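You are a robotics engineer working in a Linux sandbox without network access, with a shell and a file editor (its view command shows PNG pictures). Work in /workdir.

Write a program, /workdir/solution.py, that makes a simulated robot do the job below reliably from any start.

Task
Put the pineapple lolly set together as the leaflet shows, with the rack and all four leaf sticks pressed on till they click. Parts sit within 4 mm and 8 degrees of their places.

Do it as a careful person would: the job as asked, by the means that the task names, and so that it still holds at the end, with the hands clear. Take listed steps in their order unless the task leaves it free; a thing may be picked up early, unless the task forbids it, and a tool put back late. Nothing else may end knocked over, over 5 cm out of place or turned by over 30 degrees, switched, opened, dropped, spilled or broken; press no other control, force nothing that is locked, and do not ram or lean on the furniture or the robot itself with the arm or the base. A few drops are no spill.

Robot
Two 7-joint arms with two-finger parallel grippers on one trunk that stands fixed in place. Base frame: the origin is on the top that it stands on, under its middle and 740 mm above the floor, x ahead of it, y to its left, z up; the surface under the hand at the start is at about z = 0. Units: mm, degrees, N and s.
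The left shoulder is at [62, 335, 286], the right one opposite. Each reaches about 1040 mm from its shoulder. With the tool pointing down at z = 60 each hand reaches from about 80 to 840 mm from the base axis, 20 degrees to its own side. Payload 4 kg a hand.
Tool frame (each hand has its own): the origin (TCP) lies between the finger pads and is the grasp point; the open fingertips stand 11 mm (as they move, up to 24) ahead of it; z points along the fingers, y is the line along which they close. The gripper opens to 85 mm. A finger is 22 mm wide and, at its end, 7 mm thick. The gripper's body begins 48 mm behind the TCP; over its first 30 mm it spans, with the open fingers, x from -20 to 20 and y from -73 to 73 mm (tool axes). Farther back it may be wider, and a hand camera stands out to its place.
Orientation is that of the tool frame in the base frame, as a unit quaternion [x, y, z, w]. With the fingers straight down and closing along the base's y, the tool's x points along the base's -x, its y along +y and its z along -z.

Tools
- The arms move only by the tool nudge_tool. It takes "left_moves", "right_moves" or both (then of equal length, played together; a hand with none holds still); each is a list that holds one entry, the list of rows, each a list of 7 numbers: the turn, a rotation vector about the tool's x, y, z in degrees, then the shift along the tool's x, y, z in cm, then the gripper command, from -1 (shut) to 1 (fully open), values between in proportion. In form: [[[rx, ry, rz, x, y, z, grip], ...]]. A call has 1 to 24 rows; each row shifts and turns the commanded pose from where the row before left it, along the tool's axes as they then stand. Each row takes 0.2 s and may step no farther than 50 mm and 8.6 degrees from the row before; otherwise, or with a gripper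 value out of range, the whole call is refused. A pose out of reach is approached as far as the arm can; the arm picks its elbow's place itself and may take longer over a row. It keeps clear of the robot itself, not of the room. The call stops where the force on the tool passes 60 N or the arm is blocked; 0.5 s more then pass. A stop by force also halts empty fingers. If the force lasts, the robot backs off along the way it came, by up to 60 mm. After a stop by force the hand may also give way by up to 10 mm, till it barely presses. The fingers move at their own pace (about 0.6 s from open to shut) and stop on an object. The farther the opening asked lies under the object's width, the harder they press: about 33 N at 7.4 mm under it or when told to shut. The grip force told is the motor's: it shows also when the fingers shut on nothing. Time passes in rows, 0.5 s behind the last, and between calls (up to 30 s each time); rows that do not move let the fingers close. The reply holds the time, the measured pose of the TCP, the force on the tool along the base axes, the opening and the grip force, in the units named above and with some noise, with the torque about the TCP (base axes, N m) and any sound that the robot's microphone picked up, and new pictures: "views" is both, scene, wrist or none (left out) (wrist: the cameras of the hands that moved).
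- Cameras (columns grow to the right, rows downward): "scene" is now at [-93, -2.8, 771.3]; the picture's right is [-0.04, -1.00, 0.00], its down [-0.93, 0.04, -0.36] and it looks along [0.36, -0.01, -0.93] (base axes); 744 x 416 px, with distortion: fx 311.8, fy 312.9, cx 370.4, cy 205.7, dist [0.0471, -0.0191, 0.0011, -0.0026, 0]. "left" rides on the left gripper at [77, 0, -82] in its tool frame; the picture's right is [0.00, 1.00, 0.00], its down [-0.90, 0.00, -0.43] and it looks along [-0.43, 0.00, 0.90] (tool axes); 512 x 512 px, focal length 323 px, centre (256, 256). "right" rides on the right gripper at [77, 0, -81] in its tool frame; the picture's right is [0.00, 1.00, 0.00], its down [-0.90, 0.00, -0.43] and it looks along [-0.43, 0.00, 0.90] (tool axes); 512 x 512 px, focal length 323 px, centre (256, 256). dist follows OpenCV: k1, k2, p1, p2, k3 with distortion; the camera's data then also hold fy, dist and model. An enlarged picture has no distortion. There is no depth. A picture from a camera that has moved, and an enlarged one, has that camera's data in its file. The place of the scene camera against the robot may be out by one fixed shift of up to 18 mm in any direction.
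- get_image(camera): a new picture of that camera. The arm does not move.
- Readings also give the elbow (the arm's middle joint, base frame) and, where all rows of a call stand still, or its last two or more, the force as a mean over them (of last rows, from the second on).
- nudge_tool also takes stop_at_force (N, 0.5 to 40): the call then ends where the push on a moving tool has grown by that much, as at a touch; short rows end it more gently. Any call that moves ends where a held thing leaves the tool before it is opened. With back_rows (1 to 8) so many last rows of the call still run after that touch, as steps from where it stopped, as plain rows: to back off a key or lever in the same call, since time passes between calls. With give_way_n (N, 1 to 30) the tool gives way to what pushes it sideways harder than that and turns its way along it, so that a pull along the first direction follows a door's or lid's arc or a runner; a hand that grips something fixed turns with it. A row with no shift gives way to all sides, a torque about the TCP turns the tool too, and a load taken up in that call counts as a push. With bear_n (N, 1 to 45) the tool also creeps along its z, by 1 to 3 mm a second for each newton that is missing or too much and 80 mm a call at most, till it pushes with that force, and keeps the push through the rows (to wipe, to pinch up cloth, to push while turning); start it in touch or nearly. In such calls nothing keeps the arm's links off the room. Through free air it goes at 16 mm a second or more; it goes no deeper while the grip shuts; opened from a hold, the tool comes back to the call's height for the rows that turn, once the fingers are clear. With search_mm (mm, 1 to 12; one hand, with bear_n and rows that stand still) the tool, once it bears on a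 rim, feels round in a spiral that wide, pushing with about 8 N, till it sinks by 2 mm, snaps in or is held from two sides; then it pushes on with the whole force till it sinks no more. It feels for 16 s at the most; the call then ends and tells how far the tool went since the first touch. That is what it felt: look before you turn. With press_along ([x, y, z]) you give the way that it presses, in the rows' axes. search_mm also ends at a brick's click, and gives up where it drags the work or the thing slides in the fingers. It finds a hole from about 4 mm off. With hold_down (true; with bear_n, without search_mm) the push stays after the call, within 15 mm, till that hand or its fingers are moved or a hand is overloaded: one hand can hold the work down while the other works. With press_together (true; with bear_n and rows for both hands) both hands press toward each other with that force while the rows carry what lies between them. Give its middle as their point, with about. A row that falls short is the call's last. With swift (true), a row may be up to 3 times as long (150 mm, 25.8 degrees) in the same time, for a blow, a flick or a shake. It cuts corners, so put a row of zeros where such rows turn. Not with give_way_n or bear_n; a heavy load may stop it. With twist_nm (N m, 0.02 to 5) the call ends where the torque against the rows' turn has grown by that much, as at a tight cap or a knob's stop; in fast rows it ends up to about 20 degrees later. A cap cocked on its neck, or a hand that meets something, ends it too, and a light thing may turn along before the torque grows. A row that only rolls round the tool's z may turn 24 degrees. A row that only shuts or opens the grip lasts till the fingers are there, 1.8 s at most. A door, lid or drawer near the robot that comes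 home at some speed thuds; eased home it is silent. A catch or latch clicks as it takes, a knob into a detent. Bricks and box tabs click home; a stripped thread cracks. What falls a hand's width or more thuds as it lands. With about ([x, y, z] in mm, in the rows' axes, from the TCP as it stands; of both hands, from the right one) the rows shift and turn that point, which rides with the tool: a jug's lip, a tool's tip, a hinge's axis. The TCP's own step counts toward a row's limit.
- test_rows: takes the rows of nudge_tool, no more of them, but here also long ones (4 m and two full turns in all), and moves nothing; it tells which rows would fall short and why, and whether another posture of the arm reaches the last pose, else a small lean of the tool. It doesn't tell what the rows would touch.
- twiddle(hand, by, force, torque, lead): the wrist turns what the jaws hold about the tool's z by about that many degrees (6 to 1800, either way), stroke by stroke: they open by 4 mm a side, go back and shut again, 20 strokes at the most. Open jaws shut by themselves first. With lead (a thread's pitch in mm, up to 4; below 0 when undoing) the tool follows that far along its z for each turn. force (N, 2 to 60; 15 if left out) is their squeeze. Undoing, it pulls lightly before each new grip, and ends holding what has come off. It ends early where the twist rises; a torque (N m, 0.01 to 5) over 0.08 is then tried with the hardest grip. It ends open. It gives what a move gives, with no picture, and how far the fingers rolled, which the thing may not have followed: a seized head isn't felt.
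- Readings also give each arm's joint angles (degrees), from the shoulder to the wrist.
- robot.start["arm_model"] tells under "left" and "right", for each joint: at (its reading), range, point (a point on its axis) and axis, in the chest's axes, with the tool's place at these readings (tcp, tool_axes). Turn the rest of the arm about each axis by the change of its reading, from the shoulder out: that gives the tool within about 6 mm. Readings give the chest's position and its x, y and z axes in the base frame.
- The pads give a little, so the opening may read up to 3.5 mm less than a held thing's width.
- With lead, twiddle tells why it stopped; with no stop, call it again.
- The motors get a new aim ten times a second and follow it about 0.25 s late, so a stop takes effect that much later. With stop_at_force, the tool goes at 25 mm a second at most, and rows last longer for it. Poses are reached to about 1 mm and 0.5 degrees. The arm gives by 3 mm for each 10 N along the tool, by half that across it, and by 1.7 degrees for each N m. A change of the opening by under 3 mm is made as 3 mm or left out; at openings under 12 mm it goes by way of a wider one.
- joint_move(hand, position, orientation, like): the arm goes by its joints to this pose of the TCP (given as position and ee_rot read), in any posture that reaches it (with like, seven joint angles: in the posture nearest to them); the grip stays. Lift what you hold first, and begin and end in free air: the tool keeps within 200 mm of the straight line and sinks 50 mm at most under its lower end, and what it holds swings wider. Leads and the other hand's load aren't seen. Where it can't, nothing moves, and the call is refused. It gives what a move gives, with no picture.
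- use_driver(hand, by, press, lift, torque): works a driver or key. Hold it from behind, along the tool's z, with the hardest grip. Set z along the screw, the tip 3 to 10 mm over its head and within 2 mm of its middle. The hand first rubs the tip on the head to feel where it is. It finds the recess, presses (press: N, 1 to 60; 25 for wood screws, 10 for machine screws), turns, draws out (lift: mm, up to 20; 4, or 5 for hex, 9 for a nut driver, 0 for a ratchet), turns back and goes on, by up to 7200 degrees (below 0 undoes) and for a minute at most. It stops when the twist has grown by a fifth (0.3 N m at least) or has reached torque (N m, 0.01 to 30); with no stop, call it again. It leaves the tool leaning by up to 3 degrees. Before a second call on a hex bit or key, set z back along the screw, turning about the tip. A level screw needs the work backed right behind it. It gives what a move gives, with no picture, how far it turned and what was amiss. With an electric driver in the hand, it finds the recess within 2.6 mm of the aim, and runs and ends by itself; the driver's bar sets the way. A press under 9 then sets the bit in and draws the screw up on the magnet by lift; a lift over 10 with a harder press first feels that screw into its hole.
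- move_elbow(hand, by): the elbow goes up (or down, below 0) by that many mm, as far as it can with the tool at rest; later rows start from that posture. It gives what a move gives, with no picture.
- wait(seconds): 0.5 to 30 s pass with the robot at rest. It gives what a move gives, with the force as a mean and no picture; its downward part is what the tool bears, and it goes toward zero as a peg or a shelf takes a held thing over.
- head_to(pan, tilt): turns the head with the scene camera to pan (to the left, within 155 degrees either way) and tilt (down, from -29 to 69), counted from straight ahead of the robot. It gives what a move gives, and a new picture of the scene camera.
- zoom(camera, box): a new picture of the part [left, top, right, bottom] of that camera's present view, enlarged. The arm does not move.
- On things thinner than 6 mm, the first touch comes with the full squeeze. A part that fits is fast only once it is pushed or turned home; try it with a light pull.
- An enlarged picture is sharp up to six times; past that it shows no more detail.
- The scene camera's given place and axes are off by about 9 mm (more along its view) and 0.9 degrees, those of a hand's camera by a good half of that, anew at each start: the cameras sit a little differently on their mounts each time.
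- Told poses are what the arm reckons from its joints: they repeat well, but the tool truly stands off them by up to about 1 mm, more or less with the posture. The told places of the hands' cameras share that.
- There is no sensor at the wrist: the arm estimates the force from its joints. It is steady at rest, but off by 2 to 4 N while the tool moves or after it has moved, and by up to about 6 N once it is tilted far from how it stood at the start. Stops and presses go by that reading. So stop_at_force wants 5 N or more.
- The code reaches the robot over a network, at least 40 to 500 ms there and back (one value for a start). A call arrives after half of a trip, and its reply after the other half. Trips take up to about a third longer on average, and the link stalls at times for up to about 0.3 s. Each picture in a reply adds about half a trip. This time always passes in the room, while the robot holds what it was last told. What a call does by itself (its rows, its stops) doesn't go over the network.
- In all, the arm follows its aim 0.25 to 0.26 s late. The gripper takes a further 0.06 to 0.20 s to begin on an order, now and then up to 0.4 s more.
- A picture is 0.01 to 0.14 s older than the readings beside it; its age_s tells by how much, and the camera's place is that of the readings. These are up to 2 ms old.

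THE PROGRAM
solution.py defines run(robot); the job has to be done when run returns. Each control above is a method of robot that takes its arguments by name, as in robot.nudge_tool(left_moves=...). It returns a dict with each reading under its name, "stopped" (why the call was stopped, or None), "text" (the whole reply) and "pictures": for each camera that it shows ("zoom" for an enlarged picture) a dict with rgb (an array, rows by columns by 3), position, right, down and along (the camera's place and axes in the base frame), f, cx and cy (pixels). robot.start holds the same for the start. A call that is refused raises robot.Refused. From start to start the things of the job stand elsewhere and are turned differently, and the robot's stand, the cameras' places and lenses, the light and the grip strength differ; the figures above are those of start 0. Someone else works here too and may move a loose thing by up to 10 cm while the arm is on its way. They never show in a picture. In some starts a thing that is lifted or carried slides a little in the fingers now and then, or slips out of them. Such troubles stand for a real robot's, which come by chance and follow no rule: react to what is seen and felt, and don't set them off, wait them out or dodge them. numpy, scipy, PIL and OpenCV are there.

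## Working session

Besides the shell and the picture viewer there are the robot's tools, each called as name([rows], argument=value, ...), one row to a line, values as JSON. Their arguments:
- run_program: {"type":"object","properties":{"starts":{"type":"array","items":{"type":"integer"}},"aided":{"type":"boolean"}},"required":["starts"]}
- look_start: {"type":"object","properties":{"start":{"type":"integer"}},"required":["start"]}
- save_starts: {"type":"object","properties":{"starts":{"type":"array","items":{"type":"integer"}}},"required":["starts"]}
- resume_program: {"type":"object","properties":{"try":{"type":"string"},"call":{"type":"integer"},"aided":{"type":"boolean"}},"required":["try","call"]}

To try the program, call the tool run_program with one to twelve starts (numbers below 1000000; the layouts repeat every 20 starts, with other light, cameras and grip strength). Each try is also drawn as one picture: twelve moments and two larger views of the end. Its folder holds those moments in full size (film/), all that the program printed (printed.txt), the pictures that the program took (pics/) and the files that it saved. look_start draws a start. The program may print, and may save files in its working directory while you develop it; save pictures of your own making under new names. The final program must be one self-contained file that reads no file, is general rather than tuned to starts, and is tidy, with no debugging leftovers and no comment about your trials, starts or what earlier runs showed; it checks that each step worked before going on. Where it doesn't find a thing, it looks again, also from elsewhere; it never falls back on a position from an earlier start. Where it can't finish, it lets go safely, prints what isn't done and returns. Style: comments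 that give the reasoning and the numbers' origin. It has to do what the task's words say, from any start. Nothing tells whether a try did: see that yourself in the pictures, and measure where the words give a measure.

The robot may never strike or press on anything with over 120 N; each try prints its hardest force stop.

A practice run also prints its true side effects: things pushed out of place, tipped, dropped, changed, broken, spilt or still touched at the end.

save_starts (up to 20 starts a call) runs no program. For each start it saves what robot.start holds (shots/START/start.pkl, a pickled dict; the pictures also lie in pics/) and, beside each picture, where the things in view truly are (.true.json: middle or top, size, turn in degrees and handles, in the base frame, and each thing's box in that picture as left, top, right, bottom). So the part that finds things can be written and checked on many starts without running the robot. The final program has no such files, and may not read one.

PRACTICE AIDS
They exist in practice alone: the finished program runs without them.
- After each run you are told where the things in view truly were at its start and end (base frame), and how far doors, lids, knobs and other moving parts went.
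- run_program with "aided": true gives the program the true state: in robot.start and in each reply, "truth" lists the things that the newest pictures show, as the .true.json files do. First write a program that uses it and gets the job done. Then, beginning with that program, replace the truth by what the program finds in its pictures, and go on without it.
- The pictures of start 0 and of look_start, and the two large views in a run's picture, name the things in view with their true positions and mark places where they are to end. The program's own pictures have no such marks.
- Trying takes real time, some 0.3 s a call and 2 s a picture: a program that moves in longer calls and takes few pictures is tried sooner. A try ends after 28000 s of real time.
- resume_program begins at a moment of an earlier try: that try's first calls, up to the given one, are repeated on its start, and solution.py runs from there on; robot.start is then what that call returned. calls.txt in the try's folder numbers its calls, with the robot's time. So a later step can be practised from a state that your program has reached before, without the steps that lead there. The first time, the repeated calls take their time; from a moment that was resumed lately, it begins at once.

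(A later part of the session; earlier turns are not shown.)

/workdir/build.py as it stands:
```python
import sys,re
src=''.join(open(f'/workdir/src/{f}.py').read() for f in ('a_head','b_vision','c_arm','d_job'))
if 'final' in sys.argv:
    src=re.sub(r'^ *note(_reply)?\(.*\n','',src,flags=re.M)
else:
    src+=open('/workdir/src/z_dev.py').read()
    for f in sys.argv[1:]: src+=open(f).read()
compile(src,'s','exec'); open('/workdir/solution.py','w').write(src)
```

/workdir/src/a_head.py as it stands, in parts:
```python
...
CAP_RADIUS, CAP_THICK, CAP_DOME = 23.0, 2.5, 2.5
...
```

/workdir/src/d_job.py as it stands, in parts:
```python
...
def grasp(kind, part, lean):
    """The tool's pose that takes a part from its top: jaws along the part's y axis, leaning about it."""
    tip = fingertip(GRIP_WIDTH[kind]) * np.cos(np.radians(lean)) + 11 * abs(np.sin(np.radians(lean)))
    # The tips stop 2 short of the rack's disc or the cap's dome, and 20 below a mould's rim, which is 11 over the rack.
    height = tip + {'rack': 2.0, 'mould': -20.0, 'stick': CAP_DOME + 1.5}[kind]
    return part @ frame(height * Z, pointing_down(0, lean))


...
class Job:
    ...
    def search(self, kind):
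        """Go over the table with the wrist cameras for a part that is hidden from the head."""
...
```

```bash
cd /workdir && python3 - <<'E'
# heights at which sticks / racks were gripped and the z errors, over all logged runs
import re,glob,numpy as np
rows=[]
for f in sorted(glob.glob('runs/02[14679]*/moves.txt')):
    L=open(f).read().splitlines()
    for i,l in enumerate(L):
        m=re.match(r'#(\d+) standing (stick|rack) <\[([^\]]*)\]',l)
        if not m: continue
        nxt=[x for x in L[i+1:i+4]]
        if len(nxt)<3 or not nxt[0].startswith('  .') or not nxt[1].startswith('  .'): continue
        g=lambda x:(eval(re.search(r'(\[[^\]]*\]) y',x).group(1)),eval(re.search(r'F(\[[^\]]*\])',x).group(1)),float(re.search(r' w([\d.]+)',x).group(1)))
        a,b=g(nxt[0]),g(nxt[1])
        if b[2]<30 and a[2]>40:
            z=float(m.group(3).split()[2])
            rows.append((m.group(2),f[5:-10],int(m.group(1)),z,a[0][2],b[0][2],a[1][2],b[1][2],b[2],'STOP' if 'stopped' in nxt[0] else '', 'STOP2' if 'stopped' in nxt[1] else ''))
for k in ('stick','rack'):
    R=[r for r in rows if r[0]==k]
    z=np.array([r[3:9] for r in R]); print(k,len(R)); print(np.percentile(z,[0,2,10,50,90,98,100],axis=0).round(1))
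    for r in sorted(R,key=lambda r:r[4])[:14]: print(r)
    print([r for r in R if r[-1] or r[-2]])
E
```

```text
stick 149
[[ 64.3  93.7  93.8  -2.5  -2.6  23.9]
 [ 64.3  93.8  93.9  -1.9  -2.1  23.9]
 [ 64.7  94.2  94.4  -1.   -1.   24. ]
 [ 65.5  95.1  95.1   0.6   0.7  24.4]
 [ 66.1  95.9  95.8   2.2   2.3  24.9]
 [ 85.3 115.2 115.3   3.1   3.3  25. ]
 [ 87.2 116.5 116.9   4.    4.7  26.8]]
('stick', '024_start56', 132, 64.27, 93.7, 94.1, 1.7, 1.1, 24.2, '', '')
('stick', '024_start56', 149, 64.62, 93.7, 94.2, 1.1, 1.1, 25.0, '', '')
('stick', '027_start19', 183, 64.69, 93.7, 93.8, 1.5, 1.9, 24.3, '', '')
('stick', '024_start53', 166, 64.76, 93.8, 94.7, -0.2, 1.9, 24.8, '', '')
('stick', '029_start104', 169, 64.36, 93.8, 94.2, -0.4, 0.5, 24.8, '', '')
('stick', '021_start51', 151, 64.89, 93.9, 94.3, 0.6, 0.7, 24.0, '', '')
('stick', '027_start18', 184, 64.49, 93.9, 94.4, 0.2, 0.8, 24.1, '', '')
('stick', '027_start19', 166, 64.58, 93.9, 94.2, 0.7, 1.0, 24.3, '', '')
('stick', '027_start18', 201, 64.69, 94.0, 94.3, 1.0, 1.1, 24.4, '', '')
('stick', '027_start19', 132, 64.32, 94.0, 93.8, 1.3, 1.2, 24.9, '', '')
('stick', '024_start56', 183, 64.34, 94.1, 94.6, 1.4, 2.0, 24.6, '', '')
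('stick', '027_start18', 135, 64.68, 94.1, 94.2, 1.5, 1.4, 24.9, '', '')
('stick', '027_start19', 149, 64.41, 94.1, 93.8, 1.4, 1.3, 24.9, '', '')
('stick', '029_start104', 135, 64.34, 94.1, 93.9, 0.5, -0.8, 26.8, '', 'STOP2')
[('stick', '029_start104', 135, 64.34, 94.1, 93.9, 0.5, -0.8, 26.8, '', 'STOP2')]
rack 38
[[ 8.7 33.2 33.2 -1.  -1.3 25.5]
 [ 8.7 33.3 33.4 -0.9 -1.1 25.5]
 [ 9.1 34.  34.1 -0.6 -0.7 25.5]
 [ 9.6 34.5 34.7  0.8  0.6 25.9]
 [10.2 35.4 35.3  2.1  2.5 26. ]
 [21.3 46.8 46.8  2.8  2.9 26.1]
 [51.1 78.  78.1  3.   3.4 26.1]]
('rack', '027_start12', 29, 8.7, 33.2, 33.5, 2.1, 1.9, 26.0, '', '')
('rack', '021_start42', 28, 8.75, 33.4, 33.2, -0.3, 0.0, 25.5, '', '')
('rack', '024_start57', 29, 9.8, 33.6, 35.0, 1.1, 0.6, 25.9, '', '')
('rack', '024_start52', 28, 9.61, 34.0, 35.0, 0.4, -0.2, 26.1, '', '')
('rack', '024_start55', 30, 9.15, 34.0, 34.1, 0.3, 0.4, 25.9, '', '')
('rack', '024_start64', 29, 9.43, 34.0, 34.1, 1.3, 1.2, 26.0, '', '')
('rack', '024_start53', 28, 9.63, 34.2, 34.5, 1.3, 1.5, 25.9, '', '')
('rack', '024_start54', 27, 9.57, 34.2, 35.0, 0.9, 0.6, 25.7, '', '')
('rack', '027_start12', 48, 9.05, 34.2, 34.1, 1.0, 0.4, 26.0, '', '')
('rack', '021_start45', 27, 9.41, 34.3, 34.7, -0.7, -0.6, 25.6, '', '')
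('rack', '024_start56', 27, 9.46, 34.3, 34.5, 2.2, 1.4, 26.1, '', '')
('rack', '026_start7', 27, 9.06, 34.3, 34.4, -0.6, -0.6, 26.0, '', '')
('rack', '027_start15', 42, 9.7, 34.3, 34.4, 0.4, 0.4, 26.0, '', '')
('rack', '021_start43', 29, 9.34, 34.4, 34.6, 1.1, 0.8, 25.9, '', '')
[]
```

```bash
cd /workdir && cat > solution.py <<'E'
import numpy as np
from scipy.spatial.transform import Rotation
def run(robot):
    def axes(r): return Rotation.from_quat(r['right_ee_rot']).as_matrix()
    def go(r, d, w):
        return robot.nudge_tool(right_moves=[[[0,0,0,*(axes(r).T@np.array(d,float)/10),w/42.5-1]]])
    def show(tag,r):
        t=[x for x in r.get('truth') or [] if x['name']=='leaf stick']
        print(tag, r['right_position'], r['right_force'], r['right_width'], r['stopped'])
    r=robot.start
    r=robot.zoom(camera='right',box=[156,250,356,450]); print([(t['centre'],t['tilt']) for t in r['truth'] if t['name']=='leaf stick'])
    r=go(robot.start,[0,0,0],0); show('same',r); print(r['text'])
    z=robot.zoom(camera='right',box=[156,250,356,450]); print([(t['centre'],t['tilt']) for t in z['truth'] if t['name']=='leaf stick'])
    for tag,d in (('same again',[0,0,0]),('up 1',[0,0,1]),('up 2',[0,0,1]),('up 3',[0,0,1]),('0',[0,0,-3]),('down 1',[0,0,-1]),('down 2',[0,0,-1])):
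        r=go(r,[0,0,0],48); r=go(r,d,48); show(' before',r)
        r=go(r,[0,0,0],0); show(tag,r)
E
```

```text
(no output)
```

resume_program(try="029_start104", call=136, aided=true)

```text
start 104: the program ran to its end; ended at 244 s after 24 calls; force stops 0; side effects: lolly stick2 is still touched; picture: runs/030_start104/film.png
truly, at the start (base frame, mm): lolly stand middle [318.0, -23.0, 35.0], turned 73.0 degrees; lolly mould middle [183.0, 250.0, 40.0], turned -90.0 degrees; lolly mould middle [183.0, 160.0, 40.0], turned -90.0 degrees; lolly mould middle [174.0, -208.0, 40.0], turned -90.0 degrees; lolly mould middle [173.0, -298.0, 40.0], turned -90.0 degrees; lolly rack middle [315.0, 205.0, 16.0], turned -75.0 degrees; leaf stick middle [354.0, -194.0, 56.0], turned -90.0 degrees; leaf stick middle [353.0, -314.0, 56.0], turned -90.0 degrees; leaf stick middle [276.0, -193.0, 56.0], turned -90.0 degrees; leaf stick middle [275.0, -313.0, 56.0], turned -90.0 degrees; leaflet middle [539.0, -32.0, 133.0], turned -91.0 degrees; baking tray middle [264.0, -253.0, 29.0], turned -90.0 degrees
truly, at the end (base frame, mm): lolly stand middle [317.0, -24.0, 35.0], turned 73.0 degrees; lolly mould middle [295.0, 16.0, 45.0], turned -110.0 degrees; lolly mould middle [357.0, -3.0, 45.0], turned -83.0 degrees; lolly mould middle [275.0, -45.0, 45.0], turned -84.0 degrees; lolly mould middle [339.0, -64.0, 45.0], turned -107.0 degrees; lolly rack middle [317.0, -24.0, 56.0], turned -107.0 degrees; leaf stick middle [354.0, -194.0, 56.0], turned -90.0 degrees; leaf stick middle [353.0, -314.0, 56.0], turned -90.0 degrees; leaf stick middle [276.0, -194.0, 55.0], turned -88.0 degrees; leaf stick middle [275.0, -314.0, 56.0], turned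 -90.0 degrees; baking tray middle [264.0, -254.0, 29.0], turned -90.0 degrees; leaflet middle [539.0, -32.0, 133.0], turned -91.0 degrees; baking tray middle [273.0, 205.0, 6.0], turned -90.0 degrees
[([354.0, -194.0, 56.0], 0), ([353.0, -314.0, 56.0], 0), ([276.0, -193.0, 56.0], 0), ([275.0, -313.0, 56.0], 0)]
same [276.4, -194.6, 94.2] [0.5, 0.6, 2.8] 24.4 None
clock: 221.0
left_position: [360.0, 399.9, 259.7]
left_ee_rot: [-0.48, 0.877, 0.001, 0.002]
left_force: [-0.4, -1.3, -2.0]
left_mean force: [-0.42, -1.34, -1.97]
left_moment: [0.27, -0.06, 0.12]
left_width: 54.4
left_grasp_force: 0.0
left_joint angles: [-13.8, 3.3, -0.6, 112.5, 0.2, 64.1, 135.8]
left_elbow: [82.0, 341.0, 706.1]
right_position: [276.4, -194.6, 94.2]
right_ee_rot: [0.36, 0.917, -0.064, 0.159]
right_force: [0.5, 0.6, 2.8]
right_mean force: [0.51, 0.47, 1.92]
right_moment: [0.07, -0.13, 0.04]
right_width: 24.4
right_grasp_force: 22.6
right_joint angles: [54.1, 20.0, -2.0, 140.1, 43.1, 30.3, 41.8]
right_elbow: [148.9, -216.9, 681.2]
right joints allow a turn about the tool's z of: [320.0, -190.0]
chest position: [-0.1, -0.0, 285.8]
chest axes: [[1.0, 0.0, 0.0], [0.0, 1.0, 0.0], [0.0, 0.0, 1.0]]
head pan, tilt: [8.1, 63.0]
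[([354.0, -194.0, 56.0], 0), ([353.0, -314.0, 56.0], 0), ([276.0, -194.0, 56.0], 0), ([275.0, -313.0, 56.0], 0)]
 before [276.7, -194.7, 94.0] [0.3, 0.3, 0.6] 48.0 None
same again [276.7, -194.6, 94.0] [0.2, 0.5, 0.9] 24.4 None
 before [276.6, -194.7, 95.1] [0.2, 1.1, -0.1] 48.0 None
up 1 [276.7, -194.6, 95.0] [0.0, 1.1, 0.0] 24.0 None
 before [276.7, -194.6, 96.0] [-1.2, 1.0, -0.4] 48.0 None
up 2 [276.7, -194.5, 96.1] [-1.1, 1.1, -0.4] 24.0 None
 before [276.5, -194.7, 97.1] [-1.1, 1.3, 0.4] 48.0 None
up 3 [276.6, -194.7, 97.0] [-1.1, 1.3, 0.4] 24.0 None
 before [276.7, -194.6, 93.8] [-0.6, 1.3, -0.1] 48.0 None
0 [276.9, -194.4, 94.3] [-0.3, 1.2, 2.7] 24.0 None
 before [276.8, -194.4, 93.3] [-0.6, 0.5, -0.6] 48.0 None
down 1 [276.6, -193.7, 94.1] [-0.5, 0.4, 4.3] 24.0 None
 before [276.8, -194.9, 92.0] [-1.1, 1.2, -0.3] 48.0 None
down 2 [276.3, -194.6, 94.1] [-2.2, 2.4, 6.4] 24.0 None
```

```bash
cd /workdir && cat > solution.py <<'E'
def run(robot):
    r=robot.start
    print(r['right_position'], r['right_width'], r['stopped'])
    print([l for l in r['text'].splitlines() if not l.startswith(('left','right','chest','head'))])
E
```

```text
(no output)
```

resume_program(try="028_start104", call=158)

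```text
start 104: the program ran to its end; ended at 251 s after 0 calls; force stops 1, the hardest at 60 N; side effects: lolly stick2 is still touched; picture: runs/031_start104/film.png
truly, at the start (base frame, mm): lolly stand middle [318.0, -23.0, 35.0], turned 73.0 degrees; lolly mould middle [183.0, 250.0, 40.0], turned -90.0 degrees; lolly mould middle [183.0, 160.0, 40.0], turned -90.0 degrees; lolly mould middle [174.0, -208.0, 40.0], turned -90.0 degrees; lolly mould middle [173.0, -298.0, 40.0], turned -90.0 degrees; lolly rack middle [315.0, 205.0, 16.0], turned -75.0 degrees; leaf stick middle [354.0, -194.0, 56.0], turned -90.0 degrees; leaf stick middle [353.0, -314.0, 56.0], turned -90.0 degrees; leaf stick middle [276.0, -193.0, 56.0], turned -90.0 degrees; leaf stick middle [275.0, -313.0, 56.0], turned -90.0 degrees; leaflet middle [539.0, -32.0, 133.0], turned -91.0 degrees; baking tray middle [264.0, -253.0, 29.0], turned -90.0 degrees
truly, at the end (base frame, mm): lolly stand middle [317.0, -23.0, 35.0], turned 73.0 degrees; lolly mould middle [296.0, 18.0, 45.0], turned -111.0 degrees; lolly mould middle [357.0, -3.0, 45.0], turned -83.0 degrees; lolly mould middle [276.0, -44.0, 45.0], turned -85.0 degrees; lolly mould middle [338.0, -64.0, 45.0], turned -127.0 degrees; lolly rack middle [317.0, -23.0, 56.0], turned -108.0 degrees; leaf stick middle [354.0, -194.0, 56.0], turned -90.0 degrees; leaf stick middle [353.0, -314.0, 56.0], turned -90.0 degrees; leaf stick middle [276.0, -194.0, 55.0], turned -90.0 degrees; leaf stick middle [275.0, -313.0, 56.0], turned -90.0 degrees; baking tray middle [264.0, -253.0, 29.0], turned -90.0 degrees; leaflet middle [539.0, -32.0, 133.0], turned -91.0 degrees; baking tray middle [273.0,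 205.0, 6.0], turned -90.0 degrees
[277.4, -195.7, 94.1] 24.4 stopped in row 1 (right hand): the force on the tool passed its limit at 60 N (the readings are from after the stop); the commanded pose is now the measured one
['clock: 250.6', 'stops so far: 1, the hardest at 60 N', 'stopped in row 1 (right hand): the force on the tool passed its limit at 60 N (the readings are from after the stop); the commanded pose is now the measured one']
```

```bash
cd /workdir && python3 - <<'E'
f='src/d_job.py'; s=open(f).read()
a="""    # The tips stop 2 short of the rack's disc or the cap's dome, and 20 below a mould's rim, which is 11 over the rack.
    height = tip + {'rack': 2.0, 'mould': -20.0, 'stick': CAP_DOME + 1.5}[kind]
"""
b="""    # The tips stop 2 short of the rack's disc, and 20 below a mould's rim, which is 11 over the rack. Shutting tips
    # could catch on a cap's dome, so they keep 3 over it: a millimetre each for camera and arm, and one to spare.
    height = tip + {'rack': 2.0, 'mould': -20.0, 'stick': CAP_DOME + 3.0}[kind]
"""
assert s.count(a)==1
open(f,'w').write(s.replace(a,b))
E
python3 build.py
```

```text
(no output)
```

run_program(starts=[104,56,53,18], aided=true)

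```text
start 104: the program ran to its end; ended at 338 s after 210 calls; force stops 0; side effects: none; picture: runs/032_start104/film.png
truly, at the start (base frame, mm): lolly stand middle [318.0, -23.0, 35.0], turned 73.0 degrees; lolly mould middle [183.0, 250.0, 40.0], turned -90.0 degrees; lolly mould middle [183.0, 160.0, 40.0], turned -90.0 degrees; lolly mould middle [174.0, -208.0, 40.0], turned -90.0 degrees; lolly mould middle [173.0, -298.0, 40.0], turned -90.0 degrees; lolly rack middle [315.0, 205.0, 16.0], turned -75.0 degrees; leaf stick middle [354.0, -194.0, 56.0], turned -90.0 degrees; leaf stick middle [353.0, -314.0, 56.0], turned -90.0 degrees; leaf stick middle [276.0, -193.0, 56.0], turned -90.0 degrees; leaf stick middle [275.0, -313.0, 56.0], turned -90.0 degrees; leaflet middle [539.0, -32.0, 133.0], turned -91.0 degrees; baking tray middle [264.0, -253.0, 29.0], turned -90.0 degrees
truly, at the end (base frame, mm): lolly stand middle [317.0, -23.0, 35.0], turned 73.0 degrees; lolly mould middle [296.0, 19.0, 45.0], turned -110.0 degrees; lolly mould middle [359.0, -1.0, 45.0], turned -83.0 degrees; lolly mould middle [278.0, -44.0, 45.0], turned -85.0 degrees; lolly mould middle [340.0, -64.0, 45.0], turned -106.0 degrees; lolly rack middle [317.0, -23.0, 56.0], turned -107.0 degrees; leaf stick middle [359.0, -1.0, 73.0], turned -67.0 degrees; leaf stick middle [340.0, -64.0, 73.0], turned -34.0 degrees; leaf stick middle [296.0, 19.0, 73.0], turned -36.0 degrees; leaf stick middle [278.0, -44.0, 73.0], turned 4.0 degrees; baking tray middle [264.0, -253.0, 29.0], turned -90.0 degrees; baking tray middle [273.0, 205.0, 6.0], turned -90.0 degrees; leaflet middle [539.0, -32.0, 133.0], turned -91.0 degrees
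#209 done True [stick stick stick stick]
real 198 s cpu 7

start 56: the program ran to its end; ended at 383 s after 208 calls; force stops 0; side effects: none; picture: runs/032_start56/film.png
truly, at the start (base frame, mm): lolly stand middle [267.0, -18.0, 35.0], turned -93.0 degrees; lolly mould middle [175.0, 239.0, 40.0], turned -90.0 degrees; lolly mould middle [175.0, 149.0, 40.0], turned -90.0 degrees; lolly mould middle [183.0, -190.0, 40.0], turned -90.0 degrees; lolly mould middle [183.0, -280.0, 40.0], turned -90.0 degrees; lolly rack middle [307.0, 194.0, 16.0], turned -75.0 degrees; leaf stick middle [363.0, -175.0, 56.0], turned -90.0 degrees; leaf stick middle [363.0, -295.0, 56.0], turned -90.0 degrees; leaf stick middle [285.0, -175.0, 56.0], turned -90.0 degrees; leaf stick middle [285.0, -295.0, 56.0], turned -90.0 degrees; leaflet middle [528.0, -27.0, 133.0], turned -90.0 degrees; baking tray middle [265.0, 194.0, 6.0], turned -90.0 degrees; baking tray middle [273.0, -235.0, 29.0], turned -90.0 degrees
truly, at the end (base frame, mm): lolly stand middle [266.0, -19.0, 35.0], turned -92.0 degrees; lolly mould middle [236.0, 15.0, 45.0], turned -112.0 degrees; lolly mould middle [300.0, 12.0, 45.0], turned -70.0 degrees; lolly mould middle [233.0, -49.0, 45.0], turned -67.0 degrees; lolly mould middle [297.0, -52.0, 45.0], turned -124.0 degrees; lolly rack middle [266.0, -19.0, 56.0], turned -92.0 degrees; leaf stick middle [236.0, 15.0, 73.0], turned -55.0 degrees; leaf stick middle [233.0, -49.0, 73.0], turned -38.0 degrees; leaf stick middle [300.0, 12.0, 73.0], turned -56.0 degrees; leaf stick middle [297.0, -52.0, 73.0], turned -6.0 degrees; baking tray middle [273.0, -235.0, 29.0], turned -90.0 degrees; baking tray middle [265.0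, 194.0, 6.0], turned -90.0 degrees; leaflet middle [528.0, -27.0, 133.0], turned -90.0 degrees
#207 done True [stick stick stick stick]
real 213 s cpu 6

start 53: the program ran to its end; ended at 391 s after 207 calls; force stops 0; side effects: none; picture: runs/032_start53/film.png
truly, at the start (base frame, mm): lolly stand middle [301.0, -42.0, 35.0], turned -102.0 degrees; lolly mould middle [181.0, 238.0, 40.0], turned -89.0 degrees; lolly mould middle [182.0, 148.0, 40.0], turned -89.0 degrees; lolly mould middle [177.0, -217.0, 40.0], turned -91.0 degrees; lolly mould middle [175.0, -307.0, 40.0], turned -91.0 degrees; lolly rack middle [314.0, 194.0, 16.0], turned -74.0 degrees; leaf stick middle [357.0, -205.0, 56.0], turned -91.0 degrees; leaf stick middle [355.0, -325.0, 56.0], turned -91.0 degrees; leaf stick middle [279.0, -204.0, 56.0], turned -91.0 degrees; leaf stick middle [277.0, -323.0, 56.0], turned -91.0 degrees; leaflet middle [523.0, -15.0, 133.0], turned -90.0 degrees; baking tray middle [272.0, 194.0, 6.0], turned -89.0 degrees; baking tray middle [266.0, -263.0, 29.0], turned -91.0 degrees
truly, at the end (base frame, mm): lolly stand middle [300.0, -43.0, 35.0], turned -101.0 degrees; lolly mould middle [275.0, -4.0, 45.0], turned -107.0 degrees; lolly mould middle [338.0, -16.0, 45.0], turned -81.0 degrees; lolly mould middle [262.0, -69.0, 45.0], turned -81.0 degrees; lolly mould middle [327.0, -81.0, 45.0], turned -105.0 degrees; lolly rack middle [300.0, -43.0, 56.0], turned -101.0 degrees; leaf stick middle [338.0, -16.0, 73.0], turned -65.0 degrees; leaf stick middle [327.0, -81.0, 73.0], turned -48.0 degrees; leaf stick middle [275.0, -4.0, 73.0], turned -33.0 degrees; leaf stick middle [262.0, -69.0, 73.0], turned 5.0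 degrees; baking tray middle [266.0, -264.0, 29.0], turned -91.0 degrees; baking tray middle [272.0, 194.0, 6.0], turned -89.0 degrees
#206 done True [stick stick stick stick]
real 214 s cpu 6

start 18: the program ran to its end; ended at 392 s after 213 calls; force stops 0; side effects: none; picture: runs/032_start18/film.png
truly, at the start (base frame, mm): lolly stand middle [263.0, 2.0, 35.0], turned -176.0 degrees; lolly mould middle [174.0, 263.0, 40.0], turned -91.0 degrees; lolly mould middle [173.0, 173.0, 40.0], turned -91.0 degrees; lolly mould middle [177.0, -175.0, 40.0], turned -90.0 degrees; lolly mould middle [178.0, -265.0, 40.0], turned -90.0 degrees; lolly rack middle [306.0, 216.0, 16.0], turned -76.0 degrees; leaf stick middle [357.0, -158.0, 56.0], turned -90.0 degrees; leaf stick middle [358.0, -278.0, 56.0], turned -90.0 degrees; leaf stick middle [279.0, -159.0, 56.0], turned -90.0 degrees; leaf stick middle [280.0, -279.0, 56.0], turned -90.0 degrees; leaflet middle [521.0, -64.0, 133.0], turned -90.0 degrees; baking tray middle [267.0, -219.0, 29.0], turned -90.0 degrees
truly, at the end (base frame, mm): lolly stand middle [261.0, 2.0, 35.0], turned -176.0 degrees; lolly mould middle [292.0, 35.0, 45.0], turned -82.0 degrees; lolly mould middle [227.0, 33.0, 45.0], turned -97.0 degrees; lolly mould middle [295.0, -28.0, 45.0], turned -107.0 degrees; lolly mould middle [230.0, -33.0, 45.0], turned -45.0 degrees; lolly rack middle [261.0, 2.0, 56.0], turned -87.0 degrees; leaf stick middle [227.0, 33.0, 73.0], turned -54.0 degrees; leaf stick middle [230.0, -33.0, 73.0], turned -38.0 degrees; leaf stick middle [292.0, 35.0, 73.0], turned -55.0 degrees; leaf stick middle [295.0, -28.0, 73.0], turned -6.0 degrees; baking tray middle [268.0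, -219.0, 29.0], turned -90.0 degrees; baking tray middle [264.0, 217.0, 6.0], turned -91.0 degrees; leaflet middle [521.0, -64.0, 133.0], turned -90.0 degrees
#212 done True [stick stick stick stick]
real 213 s cpu 7
```

```bash
cd /workdir && for r in 032_start104 032_start56 032_start53 032_start18; do echo == $r; grep -E "^#[0-9]+ (left|trouble|END)" runs/$r/moves.txt | cut -c1-200 | tr '\n' ';'; echo; grep -E "held stick" runs/$r/moves.txt | sed -E 's/ <\[[^>]*> ([0-9.]+) ERR/ \1 ERR/' | cut -c1-120; done; python3 build.py final; cp solution.py tmp/solution_final_2.py; grep -c "note" solution.py; awk 'length>120' solution.py
```

```text
== 032_start104
#41 left 1.19 True ;#74 left -0.04 False ;#91 left -0.26 False ;#110 left -0.14 False ;#127 left 0.21 False ;#145 left -0.88 True ;#162 left -0.82 True ;#179 left -0.62 True ;#196 left -0.92 True ;#9999 END [('mould', 1.5, 45.0, 0), ('mould', 1.4, 45.0, 0), ('mould', 1.7, 45.0, 0), ('mould', 1.5, 45.0, 0), ('stick', 1.4, 73.0, 0), ('stick', 1.5, 73.0, 0), ('stick', 1.5, 73.0, 0), ('stick', 1.7,;
#140 held stick <[-0.07 -0.87  0.85] y-0.0 t0.0> 0.86 ERR [ 1.2 -0.5 -0.6] true yaw -36.0 tilt 0
#143 held stick <[-0.5   0.05  0.26] y-0.2 t0.2> 0.76 ERR [ 0.9 -0.3 -1.1] true yaw -36.0 tilt 0
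#157 held stick <[ 0.2  -0.51  0.81] y0.0 t0.3> 0.91 ERR [ 1.1 -0.6 -1.4] true yaw 23.0 tilt 0
#160 held stick <[-0.39 -0.02  0.3 ] y0.1 t0.1> 0.73 ERR [ 0.4 -0.1 -0.2] true yaw 23.0 tilt 0
#174 held stick <[-0.49 -0.12  1.39] y0.4 t0.4> 0.81 ERR [ 0.3 -0.9 -0.6] true yaw 4.0 tilt 0
#177 held stick <[ 0.19  0.33 -0.29] y0.1 t0.1> 0.66 ERR [ 0.5 -0.5 -0.7] true yaw 4.0 tilt 0
#191 held stick <[ 0.74 -1.45 -0.06] y0.0 t0.2> 0.98 ERR [ 1.7 -0.2 -1. ] true yaw -34.0 tilt 0
#194 held stick <[-0.34  0.3   0.63] y0.0 t0.1> 0.79 ERR [ 1.  -0.5 -0.9] true yaw -34.0 tilt 0
== 032_start56
#39 left 0.92 True ;#72 left 0.64 False ;#89 left 0.38 False ;#108 left -0.01 False ;#125 left 0.74 False ;#143 left -0.73 True ;#160 left -0.04 True ;#177 left -0.32 True ;#194 left -0.73 True ;#9999 END [('mould', 1.4, 45.0, 0), ('mould', 0.5, 45.0, 0), ('mould', 1.5, 45.0, 0), ('mould', 0.7, 45.0, 0), ('stick', 1.4, 73.0, 0), ('stick', 1.5, 73.0, 0), ('stick', 0.5, 73.0, 0), ('stick', 0.7,;
#138 held stick <[-0.77 -0.81  0.49] y0.0 t0.4> 0.97 ERR [-1.5 -0.9 -0.2] true yaw 35.0 tilt 0
#141 held stick <[-0.05  0.22 -0.12] y-0.0 t0.0> 0.86 ERR [-1.2 -1.  -0.2] true yaw 35.0 tilt 1
#155 held stick <[-0.49 -0.83  0.54] y0.0 t0.3> 0.94 ERR [-0.9 -0.3 -0.8] true yaw 34.0 tilt 0
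#158 held stick <[0.07 0.97 0.39] y0.1 t0.1> 0.84 ERR [-1.4 -0.8 -0.4] true yaw 34.0 tilt 0
#172 held stick <[-0.8  -0.53  0.29] y-0.1 t0.3> 0.85 ERR [-1.5 -0.3 -0.2] true yaw -38.0 tilt 0
#175 held stick <[-0.6  -0.26  0.53] y-0.2 t0.2> 0.77 ERR [-1.5 -0.7 -0.5] true yaw -38.0 tilt 0
#189 held stick <[-1.01 -0.56  1.06] y-0.0 t0.2> 0.97 ERR [-0.8 -0.8 -0.3] true yaw -6.0 tilt 0
#192 held stick <[ 0.31  0.07 -0.7 ] y0.0 t0.2> 0.79 ERR [-1.1 -0.4 -0.2] true yaw -6.0 tilt 0
== 032_start53
#39 left 0.82 True ;#71 left -0.13 False ;#88 left 0.02 False ;#107 left -0.19 False ;#124 left 0.49 False ;#142 left 0.27 True ;#159 left 0.61 True ;#176 left 0.25 True ;#193 left 0.76 True ;#9999 END [('mould', 1.1, 45.0, 0), ('mould', 1.3, 45.0, 0), ('mould', 0.3, 45.0, 0), ('mould', 1.3, 45.0, 0), ('stick', 1.3, 73.0, 0), ('stick', 1.3, 73.0, 0), ('stick', 1.1, 73.0, 0), ('stick', 0.3,;
#137 held stick <[-0.91 -0.66  0.51] y0.2 t0.3> 0.84 ERR [ 1.   0.3 -0.3] true yaw -34.0 tilt 0
#140 held stick <[-0.4  -0.3   0.67] y0.1 t0.2> 0.73 ERR [ 0.7 -0.   0.2] true yaw -34.0 tilt 0
#154 held stick <[-0.33 -0.91  0.58] y0.2 t0.4> 0.92 ERR [ 1.  -0.6  0.1] true yaw 24.0 tilt 0
#157 held stick <[-1.13  0.01  0.72] y0.1 t0.1> 0.76 ERR [ 0.2 -0.7  0.5] true yaw 24.0 tilt 1
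#171 held stick <[-2.3  -1.35  1.56] y0.2 t0.3> 0.85 ERR [ 0.2 -0.1  1.7] true yaw 5.0 tilt 0
#174 held stick <[ 0.2   0.27 -0.71] y0.1 t0.2> 0.82 ERR [0.  0.2 0.7] true yaw 5.0 tilt 0
#188 held stick <[-0.45 -1.22  0.32] y0.2 t0.3> 0.85 ERR [ 1.7 -0.  -0.3] true yaw 42.0 tilt 1
#191 held stick <[-0.87  0.15  0.95] y0.2 t0.1> 0.89 ERR [1.3 0.1 0.3] true yaw 42.0 tilt 1
== 032_start18
#43 left 0.91 True ;#77 left 0.55 False ;#94 left 0.87 False ;#113 left -0.76 False ;#130 left -0.02 False ;#147 left -0.40 True ;#164 left 0.09 True ;#181 left -1.02 True ;#198 left -1.56 True ;#9999 END [('mould', 1.2, 45.0, 0), ('mould', 0.3, 45.0, 0), ('mould', 0.8, 45.0, 0), ('mould', 0.8, 45.0, 0), ('stick', 0.3, 73.0, 0), ('stick', 0.8, 73.0, 0), ('stick', 1.2, 73.0, 0), ('stick', 0.8,;
#142 held stick <[0.4  1.   0.75] y0.0 t0.3> 0.99 ERR [0.3 1.2 0.2] true yaw 35.0 tilt 0
#145 held stick <[-0.11  0.15 -0.51] y0.0 t0.2> 0.79 ERR [0.1 2.  0.2] true yaw 35.0 tilt 0
#159 held stick <[0.01 1.3  0.58] y0.1 t0.3> 0.73 ERR [-0.6  1.5  0.6] true yaw 36.0 tilt 0
#162 held stick <[ 0.02 -0.15  0.24] y0.1 t0.2> 0.72 ERR [-0.5  1.3  0.8] true yaw 36.0 tilt 0
#176 held stick <[0.13 0.28 0.15] y-0.2 t0.4> 0.95 ERR [ 0.5  1.6 -0.5] true yaw -6.0 tilt 0
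#179 held stick <[ 0.06 -0.03 -0.41] y0.1 t0.1> 0.73 ERR [ 0.   1.4 -0.3] true yaw -6.0 tilt 0
#193 held stick <[0.89 1.3  0.66] y0.1 t0.7> 0.70 ERR [0.6 2.3 0. ] true yaw -38.0 tilt 0
#196 held stick <[ 0.29 -0.14 -1.17] y-0.1 t0.2> 0.58 ERR [ 0.7  1.4 -1.4] true yaw -38.0 tilt 1
0
```

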